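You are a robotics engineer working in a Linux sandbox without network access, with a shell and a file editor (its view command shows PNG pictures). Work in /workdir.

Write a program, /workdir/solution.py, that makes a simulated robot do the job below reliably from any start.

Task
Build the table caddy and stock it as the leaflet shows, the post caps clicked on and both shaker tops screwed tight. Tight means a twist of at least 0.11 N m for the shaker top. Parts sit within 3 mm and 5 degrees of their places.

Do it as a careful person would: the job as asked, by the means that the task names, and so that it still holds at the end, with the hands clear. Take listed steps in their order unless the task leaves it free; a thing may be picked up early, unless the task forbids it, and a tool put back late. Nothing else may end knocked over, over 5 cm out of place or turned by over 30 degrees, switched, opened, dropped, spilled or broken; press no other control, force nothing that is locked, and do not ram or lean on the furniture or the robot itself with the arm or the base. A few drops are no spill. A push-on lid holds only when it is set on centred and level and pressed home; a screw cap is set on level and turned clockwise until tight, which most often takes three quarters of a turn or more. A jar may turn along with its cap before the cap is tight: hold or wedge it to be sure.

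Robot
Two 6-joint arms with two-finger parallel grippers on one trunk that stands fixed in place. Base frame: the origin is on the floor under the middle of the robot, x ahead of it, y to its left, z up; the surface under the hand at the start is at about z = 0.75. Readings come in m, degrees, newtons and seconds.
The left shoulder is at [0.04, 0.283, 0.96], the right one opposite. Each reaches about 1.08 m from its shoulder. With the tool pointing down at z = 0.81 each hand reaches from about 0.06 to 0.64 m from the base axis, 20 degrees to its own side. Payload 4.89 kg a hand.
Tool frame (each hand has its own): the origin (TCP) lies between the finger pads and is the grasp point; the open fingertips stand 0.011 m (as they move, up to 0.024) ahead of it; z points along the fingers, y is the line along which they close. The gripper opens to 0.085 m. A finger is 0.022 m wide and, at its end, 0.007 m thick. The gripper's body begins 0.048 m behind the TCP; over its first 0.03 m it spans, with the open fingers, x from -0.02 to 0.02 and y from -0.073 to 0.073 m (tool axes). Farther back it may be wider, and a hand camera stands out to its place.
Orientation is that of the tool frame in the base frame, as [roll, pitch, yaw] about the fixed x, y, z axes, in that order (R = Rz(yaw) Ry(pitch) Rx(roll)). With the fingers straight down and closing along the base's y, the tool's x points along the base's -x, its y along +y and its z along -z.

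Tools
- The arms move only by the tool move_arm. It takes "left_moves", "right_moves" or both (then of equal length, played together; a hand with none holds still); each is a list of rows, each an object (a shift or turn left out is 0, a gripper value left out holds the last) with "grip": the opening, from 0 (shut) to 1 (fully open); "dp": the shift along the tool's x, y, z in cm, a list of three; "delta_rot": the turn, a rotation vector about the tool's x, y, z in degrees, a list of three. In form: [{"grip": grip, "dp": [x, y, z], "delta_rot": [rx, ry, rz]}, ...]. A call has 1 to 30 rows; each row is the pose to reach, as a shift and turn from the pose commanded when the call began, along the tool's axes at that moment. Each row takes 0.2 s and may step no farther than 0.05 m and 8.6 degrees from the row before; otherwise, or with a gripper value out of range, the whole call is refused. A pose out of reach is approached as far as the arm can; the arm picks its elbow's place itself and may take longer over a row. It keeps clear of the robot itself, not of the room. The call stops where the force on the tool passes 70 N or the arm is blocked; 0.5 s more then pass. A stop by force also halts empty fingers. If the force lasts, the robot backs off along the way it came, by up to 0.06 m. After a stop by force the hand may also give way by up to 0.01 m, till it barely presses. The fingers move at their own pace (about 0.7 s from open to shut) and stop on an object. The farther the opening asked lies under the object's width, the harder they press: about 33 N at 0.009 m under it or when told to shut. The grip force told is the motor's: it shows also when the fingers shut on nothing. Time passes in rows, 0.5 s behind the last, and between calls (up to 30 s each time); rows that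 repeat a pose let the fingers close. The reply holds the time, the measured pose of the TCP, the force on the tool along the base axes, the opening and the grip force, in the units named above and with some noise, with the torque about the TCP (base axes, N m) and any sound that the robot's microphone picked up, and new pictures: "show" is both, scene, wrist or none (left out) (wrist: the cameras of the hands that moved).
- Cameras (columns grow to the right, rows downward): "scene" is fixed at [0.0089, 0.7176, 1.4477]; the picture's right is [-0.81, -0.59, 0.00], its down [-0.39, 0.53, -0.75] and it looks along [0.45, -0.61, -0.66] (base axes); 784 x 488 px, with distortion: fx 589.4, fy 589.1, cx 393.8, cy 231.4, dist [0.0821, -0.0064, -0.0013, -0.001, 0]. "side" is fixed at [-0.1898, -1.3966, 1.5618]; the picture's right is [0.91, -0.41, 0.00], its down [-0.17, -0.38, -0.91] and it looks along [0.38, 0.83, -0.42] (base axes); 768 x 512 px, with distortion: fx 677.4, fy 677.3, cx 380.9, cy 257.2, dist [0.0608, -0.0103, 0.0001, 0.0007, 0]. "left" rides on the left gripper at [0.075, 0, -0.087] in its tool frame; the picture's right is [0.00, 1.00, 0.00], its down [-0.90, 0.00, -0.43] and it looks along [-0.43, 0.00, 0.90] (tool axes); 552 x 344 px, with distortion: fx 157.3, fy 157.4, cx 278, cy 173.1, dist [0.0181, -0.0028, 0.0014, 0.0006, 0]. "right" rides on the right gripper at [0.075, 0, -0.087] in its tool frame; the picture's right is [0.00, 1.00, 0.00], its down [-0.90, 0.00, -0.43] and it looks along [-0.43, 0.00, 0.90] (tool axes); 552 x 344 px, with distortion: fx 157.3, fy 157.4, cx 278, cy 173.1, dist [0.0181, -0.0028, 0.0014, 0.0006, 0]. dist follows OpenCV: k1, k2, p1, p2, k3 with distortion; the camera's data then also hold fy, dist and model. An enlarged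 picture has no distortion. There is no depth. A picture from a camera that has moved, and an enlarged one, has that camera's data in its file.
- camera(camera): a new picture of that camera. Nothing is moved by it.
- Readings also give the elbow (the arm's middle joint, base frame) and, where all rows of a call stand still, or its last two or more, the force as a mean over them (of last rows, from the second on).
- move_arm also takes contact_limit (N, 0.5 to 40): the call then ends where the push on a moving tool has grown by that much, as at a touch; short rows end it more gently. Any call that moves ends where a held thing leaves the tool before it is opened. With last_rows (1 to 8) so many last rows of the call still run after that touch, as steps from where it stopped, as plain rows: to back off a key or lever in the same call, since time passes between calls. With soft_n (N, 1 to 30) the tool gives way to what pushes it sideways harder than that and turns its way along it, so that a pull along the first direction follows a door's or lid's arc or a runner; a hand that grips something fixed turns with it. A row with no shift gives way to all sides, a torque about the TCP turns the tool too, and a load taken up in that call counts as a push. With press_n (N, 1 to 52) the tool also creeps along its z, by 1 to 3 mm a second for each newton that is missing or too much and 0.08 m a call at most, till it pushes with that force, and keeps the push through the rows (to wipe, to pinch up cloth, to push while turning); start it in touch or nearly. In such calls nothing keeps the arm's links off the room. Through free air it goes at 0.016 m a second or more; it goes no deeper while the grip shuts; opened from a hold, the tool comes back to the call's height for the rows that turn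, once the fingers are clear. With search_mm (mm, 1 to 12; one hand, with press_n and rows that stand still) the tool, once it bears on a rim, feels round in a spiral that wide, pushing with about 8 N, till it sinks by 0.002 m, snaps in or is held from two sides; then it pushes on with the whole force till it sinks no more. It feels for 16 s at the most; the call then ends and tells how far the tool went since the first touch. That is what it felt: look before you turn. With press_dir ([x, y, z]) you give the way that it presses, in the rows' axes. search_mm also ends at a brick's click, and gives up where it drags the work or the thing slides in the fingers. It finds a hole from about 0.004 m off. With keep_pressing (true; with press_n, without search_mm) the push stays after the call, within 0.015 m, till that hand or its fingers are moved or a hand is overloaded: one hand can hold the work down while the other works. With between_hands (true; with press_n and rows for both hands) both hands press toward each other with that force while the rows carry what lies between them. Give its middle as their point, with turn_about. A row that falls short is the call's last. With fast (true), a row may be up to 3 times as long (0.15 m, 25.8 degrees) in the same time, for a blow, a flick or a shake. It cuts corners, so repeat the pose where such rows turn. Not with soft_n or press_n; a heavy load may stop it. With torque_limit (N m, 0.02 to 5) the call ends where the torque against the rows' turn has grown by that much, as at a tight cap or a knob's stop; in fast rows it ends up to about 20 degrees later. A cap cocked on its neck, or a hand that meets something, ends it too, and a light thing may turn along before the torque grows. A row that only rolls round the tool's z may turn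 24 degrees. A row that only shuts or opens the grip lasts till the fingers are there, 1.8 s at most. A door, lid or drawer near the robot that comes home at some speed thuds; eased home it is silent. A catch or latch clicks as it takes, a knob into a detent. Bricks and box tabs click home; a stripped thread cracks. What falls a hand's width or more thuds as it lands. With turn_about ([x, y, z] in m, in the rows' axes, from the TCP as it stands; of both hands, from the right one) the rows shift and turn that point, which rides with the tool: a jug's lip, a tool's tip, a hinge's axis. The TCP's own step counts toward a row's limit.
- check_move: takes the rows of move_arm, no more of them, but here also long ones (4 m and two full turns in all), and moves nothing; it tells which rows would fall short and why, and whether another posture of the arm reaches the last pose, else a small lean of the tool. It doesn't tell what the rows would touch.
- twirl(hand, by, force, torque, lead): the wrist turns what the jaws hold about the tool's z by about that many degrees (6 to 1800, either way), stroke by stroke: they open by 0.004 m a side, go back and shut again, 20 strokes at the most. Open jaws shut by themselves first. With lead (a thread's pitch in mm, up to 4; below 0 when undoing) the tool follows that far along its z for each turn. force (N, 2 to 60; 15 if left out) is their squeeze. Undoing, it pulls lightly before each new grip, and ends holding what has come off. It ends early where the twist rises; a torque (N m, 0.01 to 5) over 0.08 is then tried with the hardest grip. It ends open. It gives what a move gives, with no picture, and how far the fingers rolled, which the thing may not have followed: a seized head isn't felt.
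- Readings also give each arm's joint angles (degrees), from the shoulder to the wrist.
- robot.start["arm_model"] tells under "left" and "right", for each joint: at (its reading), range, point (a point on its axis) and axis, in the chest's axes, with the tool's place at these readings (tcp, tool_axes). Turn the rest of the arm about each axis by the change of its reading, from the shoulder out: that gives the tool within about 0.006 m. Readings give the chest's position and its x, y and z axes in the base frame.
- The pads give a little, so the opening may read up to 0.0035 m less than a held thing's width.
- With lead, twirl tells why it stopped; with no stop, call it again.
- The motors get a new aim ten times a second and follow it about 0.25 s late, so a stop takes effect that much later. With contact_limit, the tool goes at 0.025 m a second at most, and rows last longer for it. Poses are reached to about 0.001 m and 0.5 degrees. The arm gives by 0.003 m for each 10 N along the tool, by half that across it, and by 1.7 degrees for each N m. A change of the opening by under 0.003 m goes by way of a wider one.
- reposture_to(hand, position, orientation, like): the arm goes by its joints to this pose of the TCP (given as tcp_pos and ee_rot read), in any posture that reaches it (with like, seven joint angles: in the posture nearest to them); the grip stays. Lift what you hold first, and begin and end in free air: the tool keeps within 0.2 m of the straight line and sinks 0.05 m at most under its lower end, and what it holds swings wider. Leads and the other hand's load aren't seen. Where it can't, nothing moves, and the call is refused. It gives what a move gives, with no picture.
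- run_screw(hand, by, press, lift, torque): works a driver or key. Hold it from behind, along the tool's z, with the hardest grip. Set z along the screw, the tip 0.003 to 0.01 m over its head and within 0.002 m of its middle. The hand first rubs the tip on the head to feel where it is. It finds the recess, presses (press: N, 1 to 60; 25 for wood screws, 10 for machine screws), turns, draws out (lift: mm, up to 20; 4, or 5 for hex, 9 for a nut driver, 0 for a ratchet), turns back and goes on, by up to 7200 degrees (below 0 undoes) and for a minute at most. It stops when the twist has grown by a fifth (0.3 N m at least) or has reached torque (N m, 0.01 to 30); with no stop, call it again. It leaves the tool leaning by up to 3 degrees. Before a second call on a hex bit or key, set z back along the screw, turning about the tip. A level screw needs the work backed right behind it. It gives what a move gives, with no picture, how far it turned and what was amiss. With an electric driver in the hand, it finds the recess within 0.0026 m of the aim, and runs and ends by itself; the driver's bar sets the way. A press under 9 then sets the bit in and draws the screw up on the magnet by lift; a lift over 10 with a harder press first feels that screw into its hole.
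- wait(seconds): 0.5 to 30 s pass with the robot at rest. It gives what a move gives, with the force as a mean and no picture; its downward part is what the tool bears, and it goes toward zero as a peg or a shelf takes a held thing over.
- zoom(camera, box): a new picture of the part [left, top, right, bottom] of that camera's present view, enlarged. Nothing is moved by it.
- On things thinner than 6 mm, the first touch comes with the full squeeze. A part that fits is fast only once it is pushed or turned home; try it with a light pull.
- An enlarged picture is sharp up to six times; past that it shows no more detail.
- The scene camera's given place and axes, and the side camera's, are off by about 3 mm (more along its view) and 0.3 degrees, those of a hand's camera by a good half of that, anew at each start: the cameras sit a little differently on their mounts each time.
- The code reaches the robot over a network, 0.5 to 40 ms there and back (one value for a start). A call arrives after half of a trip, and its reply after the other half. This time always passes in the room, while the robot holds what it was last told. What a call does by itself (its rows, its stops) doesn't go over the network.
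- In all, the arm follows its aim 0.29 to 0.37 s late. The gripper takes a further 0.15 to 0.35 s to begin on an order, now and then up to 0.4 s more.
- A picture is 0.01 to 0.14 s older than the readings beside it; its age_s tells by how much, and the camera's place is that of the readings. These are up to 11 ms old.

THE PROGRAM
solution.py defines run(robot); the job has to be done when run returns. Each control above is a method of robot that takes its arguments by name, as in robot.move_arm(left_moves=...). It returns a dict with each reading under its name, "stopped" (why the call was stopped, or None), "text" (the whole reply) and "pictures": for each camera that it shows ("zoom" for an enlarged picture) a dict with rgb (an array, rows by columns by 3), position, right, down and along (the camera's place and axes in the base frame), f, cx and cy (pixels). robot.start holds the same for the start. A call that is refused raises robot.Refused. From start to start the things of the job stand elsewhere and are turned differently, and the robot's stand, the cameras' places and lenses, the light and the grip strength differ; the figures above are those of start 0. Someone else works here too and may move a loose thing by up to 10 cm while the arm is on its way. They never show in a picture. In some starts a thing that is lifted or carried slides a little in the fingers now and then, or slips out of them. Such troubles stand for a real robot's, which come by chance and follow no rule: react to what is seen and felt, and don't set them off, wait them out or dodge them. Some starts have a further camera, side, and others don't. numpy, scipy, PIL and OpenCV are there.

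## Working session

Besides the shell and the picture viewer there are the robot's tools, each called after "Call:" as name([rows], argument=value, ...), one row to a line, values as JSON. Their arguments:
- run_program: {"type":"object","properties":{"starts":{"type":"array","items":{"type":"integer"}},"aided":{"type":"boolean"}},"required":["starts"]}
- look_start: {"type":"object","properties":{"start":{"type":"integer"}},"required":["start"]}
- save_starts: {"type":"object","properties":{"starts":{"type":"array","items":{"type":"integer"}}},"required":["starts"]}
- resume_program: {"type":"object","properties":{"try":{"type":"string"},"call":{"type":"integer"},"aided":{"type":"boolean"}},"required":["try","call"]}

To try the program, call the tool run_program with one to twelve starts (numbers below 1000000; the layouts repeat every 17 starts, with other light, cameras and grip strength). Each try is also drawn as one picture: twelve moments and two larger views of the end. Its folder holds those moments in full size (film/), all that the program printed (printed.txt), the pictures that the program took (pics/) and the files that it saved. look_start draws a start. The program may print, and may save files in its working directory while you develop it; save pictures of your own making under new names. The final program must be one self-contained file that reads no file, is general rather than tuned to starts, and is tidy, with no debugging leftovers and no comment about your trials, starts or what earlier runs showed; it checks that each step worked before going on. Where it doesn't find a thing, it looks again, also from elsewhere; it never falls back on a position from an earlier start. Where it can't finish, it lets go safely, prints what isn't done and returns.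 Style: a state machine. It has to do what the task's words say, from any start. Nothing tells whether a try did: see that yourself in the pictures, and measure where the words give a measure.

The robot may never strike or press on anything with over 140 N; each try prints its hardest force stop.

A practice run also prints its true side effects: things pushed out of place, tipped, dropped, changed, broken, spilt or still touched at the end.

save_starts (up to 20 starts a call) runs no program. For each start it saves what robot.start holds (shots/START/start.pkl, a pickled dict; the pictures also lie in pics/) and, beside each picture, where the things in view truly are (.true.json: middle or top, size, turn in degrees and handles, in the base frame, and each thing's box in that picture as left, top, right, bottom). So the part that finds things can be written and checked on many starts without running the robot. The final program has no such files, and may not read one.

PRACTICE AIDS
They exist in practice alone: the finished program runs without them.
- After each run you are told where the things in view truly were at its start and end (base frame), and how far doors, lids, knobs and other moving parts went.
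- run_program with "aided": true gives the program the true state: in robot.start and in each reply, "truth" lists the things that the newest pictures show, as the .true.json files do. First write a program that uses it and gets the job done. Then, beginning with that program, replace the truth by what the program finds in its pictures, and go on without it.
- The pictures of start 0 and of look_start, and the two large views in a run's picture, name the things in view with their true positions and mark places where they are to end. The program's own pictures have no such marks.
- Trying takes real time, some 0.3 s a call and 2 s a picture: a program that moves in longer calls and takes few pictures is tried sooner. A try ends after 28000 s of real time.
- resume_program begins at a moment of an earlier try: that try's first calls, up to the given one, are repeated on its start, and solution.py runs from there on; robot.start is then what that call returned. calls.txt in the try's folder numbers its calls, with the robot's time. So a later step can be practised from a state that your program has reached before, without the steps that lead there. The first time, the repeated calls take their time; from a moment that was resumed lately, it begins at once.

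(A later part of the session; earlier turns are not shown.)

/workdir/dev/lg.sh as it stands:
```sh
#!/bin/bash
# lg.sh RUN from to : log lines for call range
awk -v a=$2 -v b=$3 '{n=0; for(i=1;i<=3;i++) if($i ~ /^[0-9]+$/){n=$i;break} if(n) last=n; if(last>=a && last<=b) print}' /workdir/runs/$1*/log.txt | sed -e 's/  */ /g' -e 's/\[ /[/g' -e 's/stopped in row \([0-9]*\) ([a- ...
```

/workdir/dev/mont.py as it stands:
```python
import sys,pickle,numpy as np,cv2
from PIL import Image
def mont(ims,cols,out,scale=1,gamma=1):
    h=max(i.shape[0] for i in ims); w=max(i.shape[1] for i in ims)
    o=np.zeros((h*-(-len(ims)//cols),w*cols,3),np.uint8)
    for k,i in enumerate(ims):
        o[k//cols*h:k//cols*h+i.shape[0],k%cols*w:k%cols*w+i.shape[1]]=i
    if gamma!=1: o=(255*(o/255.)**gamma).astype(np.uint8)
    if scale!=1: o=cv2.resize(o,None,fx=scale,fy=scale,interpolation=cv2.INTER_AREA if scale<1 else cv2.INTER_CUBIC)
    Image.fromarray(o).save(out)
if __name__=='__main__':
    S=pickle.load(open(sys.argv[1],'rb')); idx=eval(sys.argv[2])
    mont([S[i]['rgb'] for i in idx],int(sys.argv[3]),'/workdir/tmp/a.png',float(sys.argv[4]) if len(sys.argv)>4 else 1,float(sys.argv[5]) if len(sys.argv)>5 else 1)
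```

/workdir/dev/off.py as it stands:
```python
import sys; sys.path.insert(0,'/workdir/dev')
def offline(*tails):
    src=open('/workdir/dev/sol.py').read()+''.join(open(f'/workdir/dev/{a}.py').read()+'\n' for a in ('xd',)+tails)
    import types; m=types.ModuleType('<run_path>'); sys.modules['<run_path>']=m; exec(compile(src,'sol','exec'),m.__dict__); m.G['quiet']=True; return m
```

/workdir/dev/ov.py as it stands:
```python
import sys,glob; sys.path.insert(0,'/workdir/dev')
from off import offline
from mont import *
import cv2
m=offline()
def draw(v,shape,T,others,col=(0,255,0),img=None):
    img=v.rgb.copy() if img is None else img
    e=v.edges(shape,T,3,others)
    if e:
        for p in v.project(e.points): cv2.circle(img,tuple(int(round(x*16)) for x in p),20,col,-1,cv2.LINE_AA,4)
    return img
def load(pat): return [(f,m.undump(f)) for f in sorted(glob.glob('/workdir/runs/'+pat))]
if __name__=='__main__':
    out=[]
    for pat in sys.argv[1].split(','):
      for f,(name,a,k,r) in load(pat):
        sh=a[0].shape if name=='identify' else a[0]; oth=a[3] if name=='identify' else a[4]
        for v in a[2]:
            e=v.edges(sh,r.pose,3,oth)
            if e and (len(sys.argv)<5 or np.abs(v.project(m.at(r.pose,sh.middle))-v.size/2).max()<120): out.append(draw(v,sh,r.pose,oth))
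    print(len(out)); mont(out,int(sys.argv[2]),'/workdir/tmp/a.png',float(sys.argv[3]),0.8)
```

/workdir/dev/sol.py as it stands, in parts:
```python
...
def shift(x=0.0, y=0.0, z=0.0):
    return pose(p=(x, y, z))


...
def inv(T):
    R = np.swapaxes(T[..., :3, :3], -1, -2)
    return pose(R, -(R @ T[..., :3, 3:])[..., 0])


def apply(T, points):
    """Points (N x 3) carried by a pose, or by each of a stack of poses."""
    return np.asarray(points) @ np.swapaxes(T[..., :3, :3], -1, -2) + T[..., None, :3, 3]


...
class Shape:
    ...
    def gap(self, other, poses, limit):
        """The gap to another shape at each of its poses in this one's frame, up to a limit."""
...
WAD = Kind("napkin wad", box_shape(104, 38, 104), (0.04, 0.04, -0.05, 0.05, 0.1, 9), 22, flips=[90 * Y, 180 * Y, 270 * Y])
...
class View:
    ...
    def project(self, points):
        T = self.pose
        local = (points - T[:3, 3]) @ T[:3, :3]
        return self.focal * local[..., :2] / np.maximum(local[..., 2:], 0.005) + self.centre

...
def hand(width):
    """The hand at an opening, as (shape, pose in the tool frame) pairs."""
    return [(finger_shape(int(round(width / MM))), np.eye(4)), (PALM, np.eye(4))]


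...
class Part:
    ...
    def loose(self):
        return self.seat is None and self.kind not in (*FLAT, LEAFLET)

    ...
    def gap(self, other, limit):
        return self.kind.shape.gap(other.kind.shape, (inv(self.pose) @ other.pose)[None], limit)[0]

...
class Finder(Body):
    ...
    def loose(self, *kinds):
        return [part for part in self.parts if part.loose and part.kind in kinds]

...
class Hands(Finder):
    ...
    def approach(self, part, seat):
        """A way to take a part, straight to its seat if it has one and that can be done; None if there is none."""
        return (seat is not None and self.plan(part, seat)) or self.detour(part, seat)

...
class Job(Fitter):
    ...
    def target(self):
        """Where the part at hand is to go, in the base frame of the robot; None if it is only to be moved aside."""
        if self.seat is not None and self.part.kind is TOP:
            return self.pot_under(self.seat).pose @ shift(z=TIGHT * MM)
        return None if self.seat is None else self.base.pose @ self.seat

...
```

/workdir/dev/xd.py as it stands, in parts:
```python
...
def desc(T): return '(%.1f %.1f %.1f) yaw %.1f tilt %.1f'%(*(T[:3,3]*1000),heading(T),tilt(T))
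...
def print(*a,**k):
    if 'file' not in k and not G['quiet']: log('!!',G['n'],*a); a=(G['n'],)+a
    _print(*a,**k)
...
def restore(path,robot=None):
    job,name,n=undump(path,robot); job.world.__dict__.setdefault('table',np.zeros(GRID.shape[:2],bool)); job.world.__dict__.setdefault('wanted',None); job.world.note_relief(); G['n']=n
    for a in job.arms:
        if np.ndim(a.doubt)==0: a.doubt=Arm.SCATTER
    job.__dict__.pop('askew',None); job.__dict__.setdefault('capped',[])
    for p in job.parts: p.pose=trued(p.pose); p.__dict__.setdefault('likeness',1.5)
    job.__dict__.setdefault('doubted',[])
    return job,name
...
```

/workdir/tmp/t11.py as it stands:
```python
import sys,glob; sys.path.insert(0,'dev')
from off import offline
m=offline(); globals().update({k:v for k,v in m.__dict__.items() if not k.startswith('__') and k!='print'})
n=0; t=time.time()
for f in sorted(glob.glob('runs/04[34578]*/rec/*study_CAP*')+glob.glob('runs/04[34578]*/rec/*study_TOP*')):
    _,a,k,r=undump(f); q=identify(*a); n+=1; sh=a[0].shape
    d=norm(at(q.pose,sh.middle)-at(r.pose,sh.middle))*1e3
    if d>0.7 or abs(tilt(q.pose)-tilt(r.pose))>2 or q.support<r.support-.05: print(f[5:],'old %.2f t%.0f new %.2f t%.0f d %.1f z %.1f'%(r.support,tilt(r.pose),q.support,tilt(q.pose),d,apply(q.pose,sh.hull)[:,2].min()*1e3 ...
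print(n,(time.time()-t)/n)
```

```bash
cd /workdir; (timeout 550 python3 tmp/t11.py > tmp/t11.out 2>&1 &) ; grep -v "^    " runs/049_start117/log.txt | awk '/^!! 420/{f=1} f' | grep -v "detect" | cut -c1-150 | awk '/study/{print $2,$4,$6,$(NF-8),$(NF-7),$(NF-6),"t",$(NF-2),"col",$NF; next} {print}' | head -90
```

```text
!! 420 Trouble: the post cap slipped out of the fingers.
== 420 recover 614s real 654 cpu 82 post cap
!! sound 421 heard: thud, thud
== 424 take 620s real 658 cpu 82 post cap
428 CAP 0.38 (389.7 -146.2 760.5) t 81.6 col 0.01
444 CAP 0.77 (534.0 0.3 759.3) t 22.1 col 0.10
448 CAP 0.75 (604.6 122.1 755.9) t 79.5 col 0.10
452 CAP 0.62 (602.3 89.0 754.6) t 80.8 col 0.10
456 CAP 0.28 (597.2 171.4 765.5) t 113.2 col 0.17
494 CAP 0.72 (484.2 109.0 757.6) t 27.4 col 0.15
498 CAP 0.61 (599.2 42.4 771.1) t 90.9 col 0.11
503 CAP 0.59 (534.8 -16.0 760.7) t 82.3 col 0.12
541 CAP 0.99 (467.9 51.6 764.6) t 98.1 col 0.17
545 CAP 0.29 (596.5 132.7 768.7) t 93.3 col 0.11
549 CAP 0.25 (595.5 105.9 772.5) t 113.5 col 0.11
553 CAP 0.31 (541.3 178.5 763.3) t 105.0 col 0.09
589 CAP 0.64 (597.4 142.4 769.7) t 81.4 col 0.20
593 CAP 0.98 (603.9 109.4 761.0) t 93.6 col 0.21
597 CAP 0.21 (481.9 105.7 762.8) t 23.7 col 0.17
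601 CAP 0.68 (552.9 175.5 768.2) t 97.4 col 0.32
!! 601 Trouble: a post cap is not to be found.
== 601 recover 868s real 908 cpu 154 post cap
== 605 choose 874s real 911 cpu 154 post cap
== 605 take 874s real 911 cpu 154 post cap
 > seize post cap right cost 3.0 open 38 tool (635.0 -271.7 788.0) yaw 65.8 tilt 180.0 grasp (0.0 0.0 30.7) yaw 180.0 tilt 180.0
 > 607 still_there CAP sup 0.88 n 63 d=(1.0 0.3 0.0) r=(-0.0 0.0 0.6) (634.8 -272.8 757.3) yaw -113.7 tilt 0.0 
== 611 carry 886s real 920 cpu 154 post cap
== 613 fit 895s real 929 cpu 155 post cap
 > 614 still_there BASE sup 0.62 n 424 d=(-0.7 0.1 0.1) r=(0.1 -0.1 -0.1) (535.7 84.1 750.0) yaw -93.8 tilt 0.2 
 > 615 refit_load CAP sup 0.62 n 54 d=(1.1 0.5 -0.9) r=(-0.6 1.4 0.0) (490.1 198.1 858.0) yaw 11.6 tilt 1.7 
!! sound 621 heard: snap
== 624 choose 909s real 941 cpu 155 post cap
== 624 take 909s real 941 cpu 155 post cap
 > seize post cap right cost 3.1 open 38 tool (614.3 -435.4 779.5) yaw -172.0 tilt 179.9 grasp (0.0 0.0 30.7) yaw 180.0 tilt 180.0
 > 626 still_there CAP sup 0.85 n 63 d=(0.6 0.2 0.1) r=(-0.0 0.0 0.3) (614.8 -435.0 748.9) yaw 8.2 tilt 0.1 
== 632 carry 925s real 951 cpu 156 post cap
== 633 fit 930s real 957 cpu 156 post cap
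 > 634 still_there BASE sup 0.59 n 459 d=(-0.5 -0.2 0.3) r=(0.1 0.3 -0.1) (535.3 83.9 750.2) yaw -93.8 tilt 0.3 
 > 635 refit_load CAP sup 0.79 n 46 d=(0.5 0.2 0.1) r=(-0.0 -1.1 -0.0) (595.2 194.0 859.0) yaw 86.6 tilt 1.1 
!! sound 641 heard: snap
== 644 choose 944s real 970 cpu 156 post cap
== 644 take 944s real 970 cpu 156 post cap
 > seize post cap right cost 2.8 open 38 tool (394.8 -92.0 788.5) yaw -70.8 tilt 180.0 grasp (0.0 0.0 30.7) yaw 180.0 tilt 180.0
 > 646 still_there CAP sup 0.88 n 63 d=(0.2 0.1 -0.0) r=(-0.0 0.0 0.1) (394.8 -91.7 757.9) yaw 79.3 tilt 0.0 
== 651 carry 958s real 980 cpu 157 post cap
== 652 fit 961s real 983 cpu 157 post cap
 > 653 still_there BASE sup 0.62 n 520 d=(-0.9 0.2 -0.0) r=(0.3 0.1 0.1) (535.7 84.2 749.9) yaw -93.5 tilt 0.3 
 > 654 refit_load CAP sup 0.75 n 55 d=(0.6 0.1 -0.5) r=(-0.1 0.9 0.0) (472.3 -26.0 856.4) yaw 101.5 tilt 0.8 
!! sound 660 heard: snap
== 663 choose 975s real 995 cpu 158 post cap
701 CAP 0.64 (476.9 174.9 757.2) t 80.9 col 0.10
705 CAP 0.53 (587.8 44.1 760.8) t 95.5 col 0.12
709 CAP 0.36 (466.3 -26.2 768.4) t 49.1 col 0.12
713 CAP 0.19 (607.3 198.4 761.8) t 23.1 col 0.52
752 CAP 0.64 (573.0 202.5 759.6) t 48.6 col 0.58
756 CAP 0.19 (505.7 200.9 759.7) t 57.9 col 0.09
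760 CAP 0.52 (609.3 132.2 770.0) t 103.9 col 0.18
764 CAP 0.62 (602.1 60.3 760.4) t 78.5 col 0.16
800 CAP 0.52 (540.6 80.6 762.0) t 23.7 col 0.34
804 CAP 0.71 (472.1 105.8 769.9) t 90.0 col 0.10
808 CAP 0.42 (543.2 49.8 766.6) t 38.2 col 0.33
812 CAP 0.51 (477.2 181.7 760.8) t 75.0 col 0.12
== 812 take 1187s real 1183 cpu 216 post cap
!! 812 Trouble: the hand cannot get at the post cap.
== 812 recover 1187s real 1189 cpu 221 post cap
== 816 take 1198s real 1194 cpu 222 post cap
820 CAP 0.42 (595.4 134.1 762.5) t 96.0 col 0.14
837 CAP 0.40 (479.4 181.1 778.5) t 64.8 col 0.39
841 CAP 0.60 (608.1 168.9 756.9) t 69.0 col 0.14
845 CAP 0.80 (598.0 4.3 760.0) t 91.2 col 0.11
849 CAP 0.53 (538.8 69.6 754.0) t 23.6 col 0.26
887 CAP 0.52 (589.3 58.6 761.9) t 90.0 col 0.12
891 CAP 0.60 (486.2 95.8 757.9) t 55.1 col 0.14
895 CAP 0.51 (475.3 -17.5 773.1) t 103.2 col 0.52
899 CAP 0.48 (612.5 197.7 780.4) t 80.2 col 0.53
937 CAP 0.08 (652.4 207.7 758.5) t 50.8 col 0.03
941 CAP 0.51 (502.4 210.4 770.9) t 85.6 col 0.51
945 CAP 0.51 (591.0 53.3 763.4) t 100.6 col 0.20
949 CAP 0.58 (607.3 138.1 766.5) t 78.7 col 0.14
985 CAP 0.32 (538.2 172.6 769.9) t 90.0 col 0.23
989 CAP 0.48 (535.3 109.9 768.9) t 83.9 col 0.26
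993 CAP 0.68 (472.6 113.9 759.3) t 84.3 col 0.14
997 CAP 0.21 (465.0 -28.8 754.6) t 26.5 col 0.49
!! 997 Trouble: the hand cannot get at the post cap.
== 997 recover 1455s real 1458 cpu 308 post cap
== 1001 doubt 1467s real 1462 cpu 308 post cap
1039 CAP 0.73 (601.9 85.6 769.7) t 91.8 col 0.11
1043 CAP 0.56 (463.5 -22.4 762.0) t 90.0 col 0.11
1047 CAP 0.90 (472.1 110.5 760.3) t 90.4 col 0.10
1051 CAP 0.07 (491.3 213.9 756.8) t 30.9 col 0.09
```

```bash
cd /workdir; dev/lg.sh 049_start118 715 800 200 | cut -c1-200 | head -90
```

```text
 715 1123.3 l 3 True [511.3 15.1 854.9] err [0.3 0.3 -0. ] [-0.3 -0.1 -0. ] F=[0.6 0.3 -0.5] M=[0.01 0.02 -0.02] w=23.4 
!! sound 716 heard: snap
 716 1126.2 l 11 contact=25 True [510.8 15.2 843.8] err [-0.2 0.4 9.9] [0.1 -1.2 0.2] F=[-1.4 1.8 20.5] M=[0.17 -0.32 0.03] w=23.4 heard: snap
 717 1127.3 l 2 True [510.7 15.3 843.9] err [-0.1 0.1 0.1] [-0.1 -0. -0.2] F=[1.5 -3.4 -1.7] M=[-0.06 -0.06 -0.03] w=23.4 
 718 1128.6 l 1 w28 True [510. 16.1 844.8] err [-0.8 0.9 1. ] [-0.1 -0. -0.2] F=[0.6 0.2 0.6] M=[0.01 -0.01 0.03] w=28.5 
 719 1131.3 l 10 True [509.4 16.1 939.8] err [-1.4 0.9 0. ] [-0.2 0.1 -0.2] F=[-0.3 -0.1 0. ] M=[-0.01 -0.02 0. ] w=28.5 
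== 719 choose 1131s real 1170 cpu 165 post cap
== 719 inspect 1131s real 1170 cpu 165 
 720 1135.3 r 16 True [378.7 -550.1 1096.2] err [-1.3 -0.1 -3.8] [0.3 0.1 -0. ] F=[-0.8 0.1 -0.3] M=[0.02 -0.01 -0.02] w=27.2 
 721 1137.9 l 9 True [649.1 22.2 1000.2] err [0.1 1.2 1.5] [0.1 0.1 0.3] F=[0.4 0. -0.3] M=[0.03 0. -0.02] w=28.5 
 724 1140.7 l 10 True [415.2 -56.2 998.1] err [-1.8 0.3 -0.6] [0.1 -0.3 0. ] F=[0.6 -0.6 -0.4] M=[-0.02 0.01 -0.02] w=28.5 
 > 726 match_caddy BASE sup 0.53 n 3080 d=(-0.1 -0.5 -0.1) r=(0.0 0.0 0.0) (467.6 131.4 749.9) yaw -87.6 tilt 0.0 
 > 726 examine DIVIDER sup 0.72 n 306 d=(-0.3 -1.3 0.5) r=(-0.0 0.0 -0.2) (469.8 71.6 768.3) yaw 2.2 tilt 0.0 
 > 726 examine DIVIDER sup 0.83 n 117 d=(-0.3 -1.1 -0.2) r=(0.0 -0.0 -0.0) (464.9 188.8 767.6) yaw 2.3 tilt 0.0 
== 726 choose 1141s real 1179 cpu 167 
== 726 take 1141s real 1179 cpu 167 toothpick pot
 > seize toothpick pot right cost 6.4 open 55 tool (590.3 -308.7 824.7) yaw 164.3 tilt 141.5 grasp (0.0 0.0 79.6) yaw 180.0 tilt 180.0
 727 1145.8 r 12 w55 True [635.1 -319.5 878.2] err [2.7 0.3 -1.3] [0. 0.2 0.2] F=[0.2 0.1 0.9] M=[0.02 0.01 -0.01] w=55.2 
 > 728 still_there PICKS sup 0.56 n 115 d=(0.2 0.1 -0.2) r=(-0.2 -0.6 -0.7) (542.3 -295.8 762.3) yaw 73.8 tilt 38.2 
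 729 1149.6 r 18 contact=4 False [599.6 -311.5 837.8] err [9.3 -2.8 13.1] [0.1 0.2 0.1] F=[-0.7 -0.2 0.7] M=[0.03 0.02 0. ] w=55.2 STOP16 touch
!! 729 Trouble: the hand met something on its way to the toothpick pot.
== 729 recover 1150s real 1192 cpu 167 toothpick pot
 730 1150.9 l 1 w34 True [415.6 -56.3 998.2] err [-0.8 0.1 -0.2] [-0. -0.1 0. ] F=[0.3 -0.4 0.5] M=[0. 0.03 0.02] w=34.8 
 731 1152.0 l 2 True [415.6 -56.3 998.2] err [-0.8 0.1 -0.2] [-0. -0.1 0. ] F=[0.8 0.1 0.1] M=[-0.02 -0.01 -0.02] w=34.8 
 732 1153.3 r 1 w61 True [599.6 -311.6 837.8] err [0. -0.1 0. ] [-0. -0. -0.5] F=[0.8 -0.4 -0.1] M=[0. -0.02 0.01] w=61.1 
 733 1154.8 r 4 True [599.3 -311.6 867.6] err [-0.3 -0.1 -0.2] [-0. -0. -0.5] F=[0.2 0.2 0.7] M=[0. 0.03 0. ] w=61.1 
== 733 take 1155s real 1203 cpu 168 toothpick pot
 734 1157.0 r 7 True [579.3 -350.7 993.3] err [-0.5 0.1 0.8] [-0.1 -0.2 -0.2] F=[-1.2 -0.2 -0.6] M=[-0.01 -0.03 -0.01] w=61.1 
 736 1158.8 r 5 True [652.5 -276. 992.3] err [-1.2 1. -0.2] [-0.1 -0.1 0.3] F=[0.3 -0.5 0.4] M=[-0.01 0.02 0.02] w=61.1 
 > 737 study PICKS sup 0.65 n 244 d=(0.4 0.9 1.0) r=(-0.5 -0.5 -0.2) (542.5 -295.7 763.7) yaw 74.2 tilt 38.0 col 0.33
 > seize toothpick pot right cost 4.8 open 55 tool (589.7 -308.8 826.5) yaw 164.1 tilt 142.0 grasp (0.0 0.0 79.6) yaw 180.0 tilt 180.0
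 738 1161.8 r 7 w55 True [631.2 -320.2 882.2] err [-0. 0.2 0.6] [-0.1 0. -0. ] F=[0.2 0.4 0. ] M=[-0.01 0.01 0.01] w=55.1 
 > 739 still_there PICKS sup 0.58 n 116 d=(-0.3 -0.6 0.4) r=(-0.1 0.2 0.3) (543.1 -296.2 763.7) yaw 74.5 tilt 37.9 
 740 1165.7 r 18 contact=4 False [597.8 -311. 837.7] err [8.1 -2.2 11.2] [0. 0. -0.1] F=[0.1 -0.7 1.9] M=[0.02 -0.01 0. ] w=55.1 STOP17 touch
!! 740 Trouble: the hand met something on its way to the toothpick pot.
== 740 recover 1166s real 1225 cpu 169 toothpick pot
 741 1167.0 l 1 w41 True [415.6 -56.3 998.2] err [-0.8 0.1 -0.2] [0.1 -0.2 0. ] F=[0.4 -0.5 -0.2] M=[0. 0.01 0.01] w=41.1 
 742 1168.1 l 2 True [415.6 -56.3 998.2] err [-0.8 0.1 -0.2] [0.1 -0.2 0. ] F=[0.9 0.5 -0.2] M=[0.03 0.01 0.01] w=41.1 
 743 1169.2 r 1 w61 True [598.2 -312. 837.5] err [0.4 -1. -0.2] [-0.1 0. 0.1] F=[0.2 0.4 -0.3] M=[0.01 0.03 -0.05] w=61.3 
 744 1170.7 r 4 True [597.6 -312.6 868. ] err [-0.2 -1.6 0.3] [-0.1 -0.1 0.1] F=[-0.2 0.2 -0.7] M=[-0.01 0.01 0. ] w=61.3 
== 744 take 1171s real 1237 cpu 169 toothpick pot
 745 1172.9 r 7 True [581.2 -349.6 994.9] err [1.6 1. 0.9] [-0.1 0.1 0.2] F=[-0.7 0. 0.1] M=[-0.04 -0.02 -0.02] w=61.3 
 747 1174.7 r 5 True [655.3 -275.5 993.6] err [1.9 1.3 -0.4] [0.1 -0.1 0.3] F=[0. 0.9 -0.1] M=[0.02 -0.02 0. ] w=61.3 
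 > 748 study PICKS sup 0.64 n 245 d=(-0.1 -0.4 -0.6) r=(0.0 0.0 -0.1) (542.5 -295.8 763.1) yaw 74.2 tilt 38.0 col 0.33
 > seize toothpick pot right cost 6.1 open 55 tool (589.7 -308.9 825.8) yaw 164.0 tilt 142.0 grasp (0.0 0.0 79.6) yaw 180.0 tilt 180.0
 749 1177.9 r 7 w55 True [631.1 -321.5 880.7] err [-0.1 -1. -0.2] [-0.1 -0.2 -0.1] F=[-0.4 -0.7 0.7] M=[0.02 -0.02 -0.02] w=55.2 
 > 750 still_there PICKS sup 0.59 n 116 d=(-0.2 -0.3 -0.1) r=(-0.3 -0.1 -0.2) (542.5 -296.1 762.8) yaw 73.9 tilt 37.7 
 751 1181.8 r 18 contact=4 False [597.6 -311.7 837.6] err [7.9 -2.8 11.8] [0. -0.2 -0. ] F=[-0.1 0.7 0.5] M=[0.04 -0.02 0. ] w=55.2 STOP17 touch
!! 751 Trouble: the hand met something on its way to the toothpick pot.
== 751 recover 1182s real 1252 cpu 170 toothpick pot
 752 1183.0 l 1 w47 True [415.6 -56.3 998.2] err [-0.8 0.1 -0.2] [0.1 -0.2 0. ] F=[0. 0. -0.7] M=[-0.01 0.02 -0.01] w=47.4 
 753 1184.2 l 2 True [415.6 -56.3 998.2] err [-0.8 0.1 -0.2] [0.1 -0.2 0. ] F=[0.1 0.2 -0.6] M=[-0.01 -0.01 -0.03] w=47.4 
 754 1185.9 r 1 w61 True [597.6 -311.7 837.6] err [0. 0. 0.] [0. 0. 0.] F=[-0.6 -0.3 -0.2] M=[0. -0.01 -0.02] w=60.9 
 755 1187.4 r 4 True [597.9 -312.8 867.5] err [0.3 -1.1 -0.1] [-0. -0. 0.] F=[-0.9 -0.4 0.1] M=[0.01 0. 0. ] w=60.9 
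== 755 doubt 1187s real 1263 cpu 170 toothpick pot
 756 1190.4 r 11 True [382.9 -548.3 1097.7] err [2.9 1.7 -2.3] [0.1 -0.2 0.1] F=[0.3 -0.1 -0.2] M=[0. 0.02 0. ] w=60.9 
 757 1194.8 l 18 True [528.5 75. 1153.5] err [-1.5 -0. 0.5] [-0. -0.3 0. ] F=[0.4 0. 0. ] M=[-0.03 0. 0.01] w=47.4 
 759 1196.4 l 4 True [530.9 155.4 1154.1] err [0.9 0.4 1.1] [-0. -0.3 0. ] F=[-0.6 0.3 0. ] M=[-0.04 -0.01 -0.01] w=47.4 
 761 1198.0 l 4 True [529.2 235. 1155.3] err [-0.8 0. 2.3] [-0. -0.1 0. ] F=[-1.2 -0.3 0.5] M=[-0.02 0. -0.01] w=47.4 
 763 1199.6 l 4 True [531. 313.8 1154.1] err [1. -1.2 1.1] [-0. -0.1 0. ] F=[-0.3 0.5 -0.5] M=[0. -0.01 0.03] w=47.4 
 765 1201.2 l 4 True [533.3 394.8 1150.9] err [3.3 -0.2 -2.1] [-0. -0.1 0. ] F=[-0.2 -0.7 0.7] M=[-0.02 0.01 0.04] w=47.4 
 767 1202.8 l 4 True [530.7 474.2 1151.7] err [0.7 -0.8 -1.3] [0. -0.1 -0. ] F=[-1.1 0.6 0.1] M=[-0.01 0.01 0.04] w=47.4 
 769 1204.4 l 4 True [530.4 554.5 1150.9] err [0.4 -0.5 -2.1] [0. -0.1 -0. ] F=[-0.1 -0.1 0.3] M=[0.01 0.01 0.02] w=47.4 
 771 1207.6 l 12 True [378.7 550.1 1099.6] err [-1.3 0.1 -0.4] [0. -0.4 -0. ] F=[0. -0.6 -0.3] M=[0.02 0.01 0. ] w=47.4 
 772 1211.6 r 16 True [532.4 7. 1153.1] err [2.4 2. 0.1] [0.2 0.3 -0.1] F=[0.8 0.3 0.1] M=[0. 0.01 -0.01] w=60.9 
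 774 1213.2 r 4 True [530.7 -74.1 1152.7] err [0.7 0.9 -0.3] [-0.2 0.1 -0.1] F=[0.1 0.4 -0.5] M=[-0.03 -0.01 0.01] w=60.9 
 776 1214.8 r 4 True [528.9 -156.2 1152.6] err [-1.1 -1.2 -0.4] [-0.2 0.1 -0.1] F=[0.3 -0.1 0.1] M=[-0.02 -0.01 -0.02] w=60.9 
 778 1216.4 r 4 True [527.7 -238.7 1152.1] err [-2.3 -3.7 -0.9] [0.1 -0. -0.1] F=[-0.1 0.8 -0.7] M=[0.02 0.01 0.02] w=60.9 
 780 1218.1 r 4 True [529.6 -316.7 1153.2] err [-0.4 -1.7 0.2] [0.1 -0. -0.1] F=[-0.2 -0.9 0.2] M=[-0.01 -0.01 0.02] w=60.9 
 782 1219.7 r 4 True [528.7 -396.5 1153.7] err [-1.3 -1.5 0.7] [0.1 -0. -0.1] F=[-1.4 0.2 0.4] M=[0.01 0.01 0.02] w=60.9 
 784 1221.3 r 4 True [529.7 -474.3 1153. ] err [-0.3 0.7 0. ] [0.1 -0. -0.1] F=[-0.8 -0.1 -0.2] M=[-0.02 0.02 0. ] w=60.9 
 786 1222.9 r 4 True [532. -556.4 1152.5] err [2. -1.4 -0.5] [0.1 -0. -0.1] F=[0. -1.1 0.9] M=[0.02 -0.04 0. ] w=60.9 
 788 1224.5 r 4 True [531.4 -635.1 1153.6] err [1.4 -0.1 0.6] [0.1 -0. -0.1] F=[-0.5 -0.6 -0.6] M=[-0.01 0.01 -0.01] w=60.9 
 > detect toothpick pot 0.36(429 167 t74) 0.34(683 -201 t66) 0.31(694 -274 t65) 0.30(626 -284 t97) 0.26(608 -209 t95) 0.21(308 -74 t63)
 790 1237.5 l 9 True [441.3 288.2 1024.8] err [-3.2 0.4 -0.4] [0.3 0.1 -0.1] F=[0.8 -0.1 -0.4] M=[0. 0.01 0.01] w=47.4 
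 792 1239.8 l 6 True [467.4 135.9 983.3] err [-2.6 0.4 0.3] [-0.1 -0.3 -0.1] F=[-0.2 0.1 -0.5] M=[-0.02 0.05 -0.01] w=47.4 
 > 793 study PICKS sup 0.30 n 131 d=(-35.2 6.9 34.1) r=(67.9 53.9 32.4) (436.5 131.5 789.4) yaw 80.4 tilt 78.1 col 0.00
 794 1242.9 r 9 True [650.4 -381.2 1041.4] err [-0.3 0.8 1.2] [-0.1 -0.2 0.2] F=[-0.3 0.4 0.6] M=[0.06 0.02 0.01] w=60.9 
 796 1244.9 r 6 True [563.4 -268.7 1040.4] err [0.6 -0.1 0.2] [-0.1 -0.1 0.1] F=[-0.5 -0.2 0.4] M=[-0.02 -0.01 -0.02] w=60.9 
 > 797 study PICKS sup 0.36 n 202 d=(-39.6 -14.1 42.0) r=(3.1 92.3 20.6) (689.9 -242.8 797.4) yaw -173.8 tilt 94.5 col 0.01
 798 1247.0 r 4 True [576.7 -342. 1037. ] err [0.1 1.1 0. ] [-0.1 -0.1 0.1] F=[1.2 -0.1 0.9] M=[-0.02 -0.02 0.04] w=60.9 
 800 1249.0 r 6 True [704.6 -298.3 993.5] err [1.4 -1.8 -1.2] [-0.1 0.1 0.1] F=[0.1 0. -0.8] M=[0. 0.03 0.01] w=60.9 
```

```bash
cd /workdir; python3 dev/ov.py "049_start118/rec/0728*,049_start118/rec/0737*,049_start135/rec/05[56]*PICKS*" 3 0.9; dev/lg.sh 049_start118 880 960 200 | grep -v "^ [0-9]* [0-9.]* [lr] [0-9]* True" | cut -c1-200 | head -60
```

```text
6
 > detect toothpick pot 0.36(430 34 t91) 0.32(429 54 t59) 0.30(681 -196 t83) 0.26(453 441 t88) 0.26(380 328 t93) 0.19(692 -273 t82)
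 > 887 study PICKS sup 0.58 n 85 d=(19.7 46.9 30.3) r=(-0.7 -124.2 125.6) (478.3 45.7 772.7) yaw -120.8 tilt 91.9 col 0.01
 > 891 study PICKS sup 0.63 n 85 d=(19.8 -2.6 -0.1) r=(-37.8 -34.9 83.6) (474.1 54.8 789.3) yaw 92.2 tilt 105.7 col 0.00
 > 895 study PICKS sup 0.37 n 197 d=(22.8 -9.1 44.0) r=(-121.8 13.4 118.9) (477.3 434.6 773.0) yaw 82.4 tilt 93.1 col 0.10
 > 899 study PICKS sup 0.40 n 234 d=(43.1 1.8 20.2) r=(70.7 -65.9 -68.6) (339.9 352.9 774.5) yaw -77.3 tilt 90.8 col 0.10
!! 899 Trouble: a toothpick pot is not to be found.
== 899 recover 1376s real 1449 cpu 213 toothpick pot
 900 1377.7 l 1 w53 True [526.9 265.5 1006.2] err [-1.1 0.6 0.7] [0.1 -0.3 0.2] F=[-0.3 0.3 -1. ] M=[0.03 0. 0.01] w=53.0 
 902 1380.1 r 1 w67 True [657.6 -635.8 1152.1] err [-2. -0.7 -0.8] [-0. 0.2 -0.1] F=[0.7 -0.8 -0.1] M=[0. -0.01 -0.03] w=67.2 
== 903 take 1381s real 1451 cpu 214 toothpick pot
 > 907 study PICKS sup 0.64 n 251 d=(0.2 -0.1 0.1) r=(-2.0 -2.2 -89.7) (542.6 -295.6 763.1) yaw -15.7 tilt 35.3 col 0.42
 > seize toothpick pot right cost 6.3 open 48 tool (586.9 -308.1 828.0) yaw 74.3 tilt 144.7 grasp (0.0 0.0 79.6) yaw 180.0 tilt 180.0
 908 1388.8 r 8 w48 True [625.8 -318.6 885.3] err [-0.1 0.4 0.2] [-0.1 -0.2 0.3] F=[-0.4 -0.8 0.2] M=[-0.02 0. 0. ] w=47.8 
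 > 909 still_there PICKS sup 0.29 n 113 d=(0.8 0.2 0.5) r=(0.4 0.0 -0.6) (543.6 -295.7 763.0) yaw -16.4 tilt 35.3 
!! 909 Trouble: the toothpick pot is not where it was.
== 909 recover 1389s real 1457 cpu 215 toothpick pot
 910 1390.1 l 1 w59 True [526.9 265.5 1006.2] err [-1.1 0.6 0.7] [0.1 -0.3 0.2] F=[1.6 0.2 0.3] M=[0.03 0. 0.03] w=59.0 
 912 1392.5 r 1 w54 True [625.8 -318.8 885.3] err [-0.1 0.2 0.2] [-0.1 -0.3 0.3] F=[-0.6 -0.5 0.7] M=[0. 0. -0.04] w=54.2 
== 913 take 1394s real 1459 cpu 215 toothpick pot
 > 917 study PICKS sup 0.67 n 247 d=(0.0 -0.2 -0.3) r=(0.2 1.1 0.9) (542.4 -295.8 762.8) yaw -14.5 tilt 36.5 col 0.30
 > seize toothpick pot right cost 6.2 open 48 tool (587.9 -308.8 826.8) yaw 75.0 tilt 143.5 grasp (0.0 0.0 79.6) yaw 180.0 tilt 180.0
 918 1400.6 r 7 w48 True [628.8 -319.8 883. ] err [0.9 0.4 -0.1] [0.1 -0.2 -0.1] F=[-1.1 0. -0.5] M=[0. 0.04 0. ] w=47.7 
 > 919 still_there PICKS sup 0.31 n 113 d=(-0.0 1.5 -0.1) r=(1.0 -0.0 -1.4) (542.7 -294.3 762.7) yaw -16.2 tilt 36.4 
 920 1404.0 r 18 contact=4 False [601.1 -312.7 847.1] err [13.2 -3.9 20.3] [0.1 -0.2 -0.1] F=[0.5 -0.3 0.3] M=[0.03 -0.01 -0.02] w=47.7 STOP14 touch
!! 920 Trouble: the hand met something on its way to the toothpick pot.
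== 920 recover 1404s real 1468 cpu 216 toothpick pot
 921 1405.3 l 1 w65 True [526.9 265.4 1006.2] err [-1.1 0.5 0.7] [0.1 -0.3 0.2] F=[0.6 0.1 0.4] M=[0.01 0. 0.01] w=65.1 
 923 1407.5 r 1 w54 True [601.1 -312.6 846.9] err [0. 0.1 -0.2] [0. 0. 0.] F=[-0.3 -0.2 -0.1] M=[-0.03 -0.01 -0.02] w=54.1 
== 924 take 1409s real 1471 cpu 216 toothpick pot
 > 928 study PICKS sup 0.63 n 249 d=(0.5 0.0 -1.7) r=(-2.1 -1.7 89.1) (541.8 -295.6 761.0) yaw 74.4 tilt 34.1 col 0.45
 > seize toothpick pot right cost 6.2 open 48 tool (584.8 -307.5 827.0) yaw 74.4 tilt 145.9 grasp (0.0 0.0 79.6) yaw 180.0 tilt 180.0
 929 1416.6 r 8 w48 True [623.4 -319.6 882.9] err [0.9 -1.6 -2.1] [-0.2 0.1 0.1] F=[-0.3 0.6 -0.1] M=[-0.02 -0.02 -0.03] w=47.8 
 > 930 still_there PICKS sup 0.36 n 114 d=(-0.8 0.1 -0.1) r=(-0.0 -0.3 -0.3) (541.5 -296.3 761.0) yaw 74.0 tilt 34.0 
 931 1420.9 r 18 contact=4 True [585.1 -307.3 828.3] err [0.3 0.2 1.3] [-0.2 0.1 0.1] F=[0.1 -0.4 0.1] M=[0.02 -0.01 -0.03] w=47.8 
 935 1424.9 r 1 w0 True [585.2 -307.7 828. ] err [0.2 -0. 0.8] [0.2 -0. 0.1] F=[-1.6 0.5 3.6] M=[0.12 0.12 -0.03] w=40.9 
== 936 carry 1427s real 1486 cpu 218 toothpick pot
== 937 fit 1432s real 1490 cpu 218 toothpick pot
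 > 940 match_caddy BASE sup 0.56 n 1503 d=(-0.1 -0.1 0.1) r=(0.0 0.0 0.1) (467.4 131.5 749.9) yaw -87.6 tilt 0.0 
 > 942 refit_load PICKS sup 0.64 n 196 d=(0.4 0.4 1.3) r=(0.1 0.4 -0.1) (497.4 49.6 926.5) yaw -87.8 tilt 0.5 
 946 1445.0 r 35 contact=4 True [496.8 49.4 867.8] err [0.5 -0. 0.4] [-0.1 0.1 -0.3] F=[0.5 -0.2 -0.6] M=[0. -0.01 -0.01] w=40.9 
 947 1446.5 r 4 contact=4 True [496.9 49.6 853.6] err [0.6 0.2 -0.1] [-0.2 0.1 -0.3] F=[0.8 0.3 -1.6] M=[0.03 0. -0.03] w=40.9 
 951 1450.7 r 2 contact=3 False [496.4 49.1 848.7] err [0.1 -0.3 3.8] [0.1 -0.2 0.1] F=[0.6 0.1 0. ] M=[0.01 0. -0.02] w=40.9 STOP2 touch
 952 1452.0 r 1 w46 True [496.5 49.1 848.7] err [0.1 0. 0. ] [-0.3 0.4 -0. ] F=[-0.3 0.1 0.9] M=[0.06 0.01 0. ] w=46.1 
== 953 choose 1455s real 1510 cpu 219 toothpick pot
== 953 take 1455s real 1510 cpu 219 salt pot
 > seize salt pot right cost 4.0 open 55 tool (398.8 -159.7 837.4) yaw 159.1 tilt 179.9 grasp (0.0 0.0 79.6) yaw 180.0 tilt 180.0
 954 1458.5 r 11 w55 True [399.2 -159. 906.2] err [0.3 0.6 -1.2] [0.2 0.4 -0. ] F=[-0.1 -0.4 -0.3] M=[-0.02 -0.03 0.01] w=55.2 
 > 955 still_there SALT sup 0.85 n 155 d=(-0.6 -0.2 0.1) r=(0.0 0.1 -0.4) (399.4 -159.9 757.9) yaw 158.7 tilt 0.2 
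 956 1462.8 r 18 contact=4 True [398.6 -159.5 837.3] err [-0.2 0.2 -0.1] [-0. 0.1 -0.1] F=[-0.9 0.5 -0.6] M=[0.03 0.03 0.01] w=55.2 
 957 1465.0 r 1 w0 True [398.6 -159.5 837.4] err [-0.1 0.1 0. ] [-0.1 -0. -0.1] F=[-0.1 -0.6 0.1] M=[-0.03 -0.02 0.01] w=40.9 
== 958 carry 1468s real 1518 cpu 220 salt pot
== 959 fit 1472s real 1522 cpu 220 salt pot
 > 960 still_there BASE sup 0.56 n 499 d=(0.5 -0.3 0.3) r=(0.0 0.3 -0.1) (467.2 131.1 750.2) yaw -87.6 tilt 0.3 
```

View /workdir/tmp/a.png

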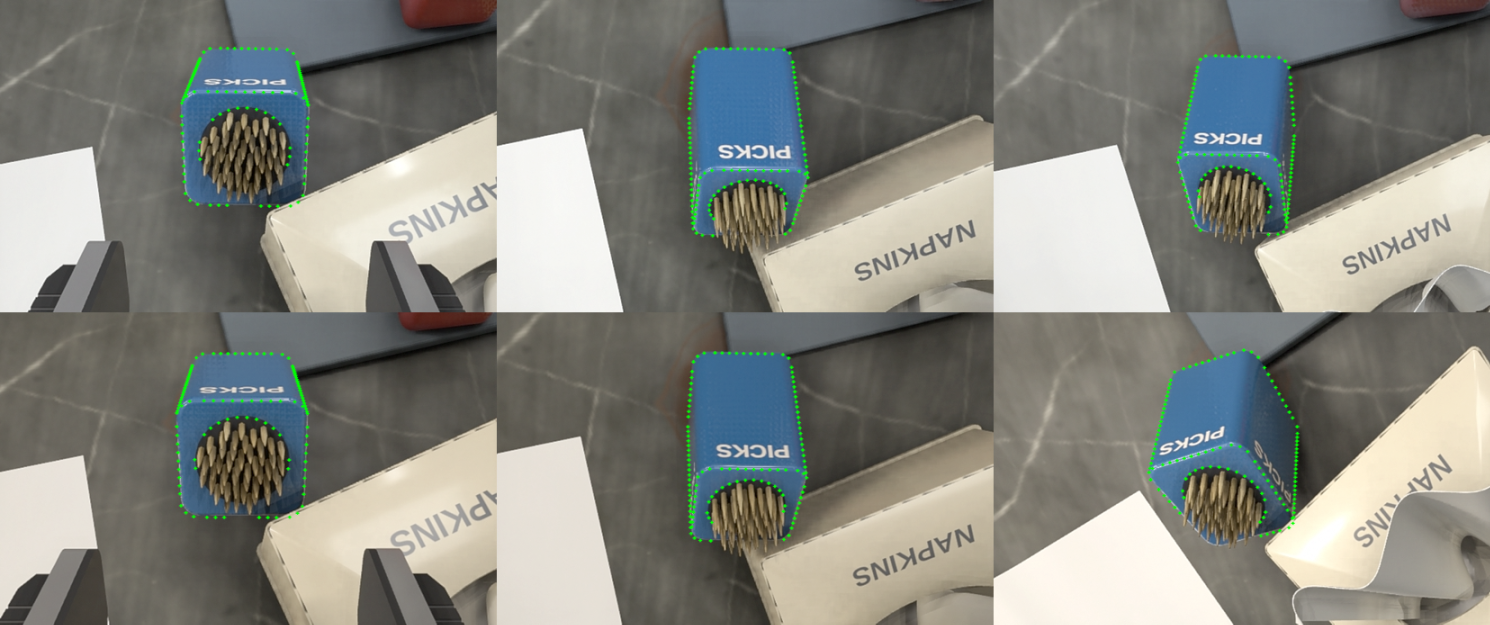

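```bash
cd /workdir; grep "WAD" runs/049_start118/log.txt | cut -c1-170 | head -4; grep "WAD" runs/049_start135/log.txt | cut -c1-170 | head -4; cat > tmp/t17.py <<'E'
import sys,glob; sys.path.insert(0,'dev')
import ov; m=ov.m
globals().update({k:v for k,v in m.__dict__.items() if not k.startswith('__') and k!='print'})
from mont import mont
job,_=restore(glob.glob('runs/049_start118/ck/0726_take*')[0])
wad=job.loose(WAD)[0]; print(desc(wad.pose)); out=[]
for f,(name,a,k,r) in ov.load('049_start118/rec/0728*')+ov.load('049_start118/rec/0737*'):
    for v in a[2]:
        img=v.rgb.copy()
        for p in v.project(apply(wad.pose,WAD.shape.skin)): cv2.circle(img,tuple(int(round(x*16)) for x in p),25,(255,0,0),-1,cv2.LINE_AA,4)
        out.append(img)
for f,(name,a,k,r) in ov.load('049_start118/rec/0[01]*study_WAD*'):
    for v in a[2]: out.append(ov.draw(v,WAD.shape,r.pose,()))
mont(out,3,'tmp/a.png',0.9,0.8)
part=job.part
plan=job.approach(part,job.target()); print(plan.cost,plan.opening,desc(plan.tool))
for d in np.arange(0,0.04,0.004): print(d, job.world.gap(hand(plan.opening),(plan.tool@shift(z=-d))[None],[part]), [ '%.1f'%(WAD.shape.gap(s,(inv(wad.pose)@plan.tool@shift(z=-d))[None],0.03)[0]*1e3) for s,_ in hand(plan.opening)])
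E
python3 tmp/t17.py; cat tmp/t11.out
```

```text
 > 112 study WAD sup 0.74 n 255 d=(0.8 0.3 1.0) r=(0.0 -0.4 -0.3) (515.1 -99.6 757.5) yaw -92.1 tilt 0.2 col 0.94
 > 566 still_there WAD sup 0.68 n 40 d=(0.0 0.3 0.1) r=(-0.0 0.0 -0.1) (515.5 -99.7 757.6) yaw -92.3 tilt 0.2 
 > 570 refit_load WAD sup 0.70 n 96 d=(-0.2 1.1 -0.4) r=(0.3 -0.1 -0.2) (516.9 -99.1 829.5) yaw -92.3 tilt 0.2 
 > 672 study WAD sup 0.60 n 282 d=(0.2 -0.5 0.8) r=(0.0 0.2 -180.0) (479.6 -108.8 758.0) yaw 90.0 tilt 0.1 col 1.00
 > 116 study WAD sup 0.69 n 255 d=(-0.6 1.0 3.6) r=(-0.2 0.8 -179.9) (515.5 -99.4 757.9) yaw -92.1 tilt 0.0 col 0.98
 > 421 still_there WAD sup 0.83 n 40 d=(-0.0 -0.2 0.1) r=(-0.0 0.0 -0.1) (515.3 -99.4 758.0) yaw -92.2 tilt 0.1 
 > 425 refit_load WAD sup 0.71 n 93 d=(0.5 0.2 -1.4) r=(0.1 -0.6 -0.2) (516.1 -100.5 827.9) yaw -92.3 tilt 0.5 
 > 489 study WAD sup 0.71 n 255 d=(-0.3 -0.3 0.7) r=(0.3 0.2 179.8) (480.1 -103.6 757.5) yaw 89.8 tilt 0.2 col 0.98
(335.5 -87.3 757.7) yaw 119.9 tilt 0.1
6.432949870075853 0.054799999999999995 (590.3 -308.7 824.7) yaw 164.3 tilt 141.5
0.0 [0.] ['30.0', '30.0']
0.004 [0.] ['30.0', '30.0']
0.008 [0.] ['30.0', '30.0']
0.012 [0.] ['30.0', '30.0']
0.016 [0.] ['30.0', '30.0']
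0.02 [0.01] ['30.0', '30.0']
0.024 [0.01] ['30.0', '30.0']
0.028 [0.01] ['30.0', '30.0']
0.032 [0.01] ['30.0', '30.0']
0.036000000000000004 [0.02] ['30.0', '30.0']
```

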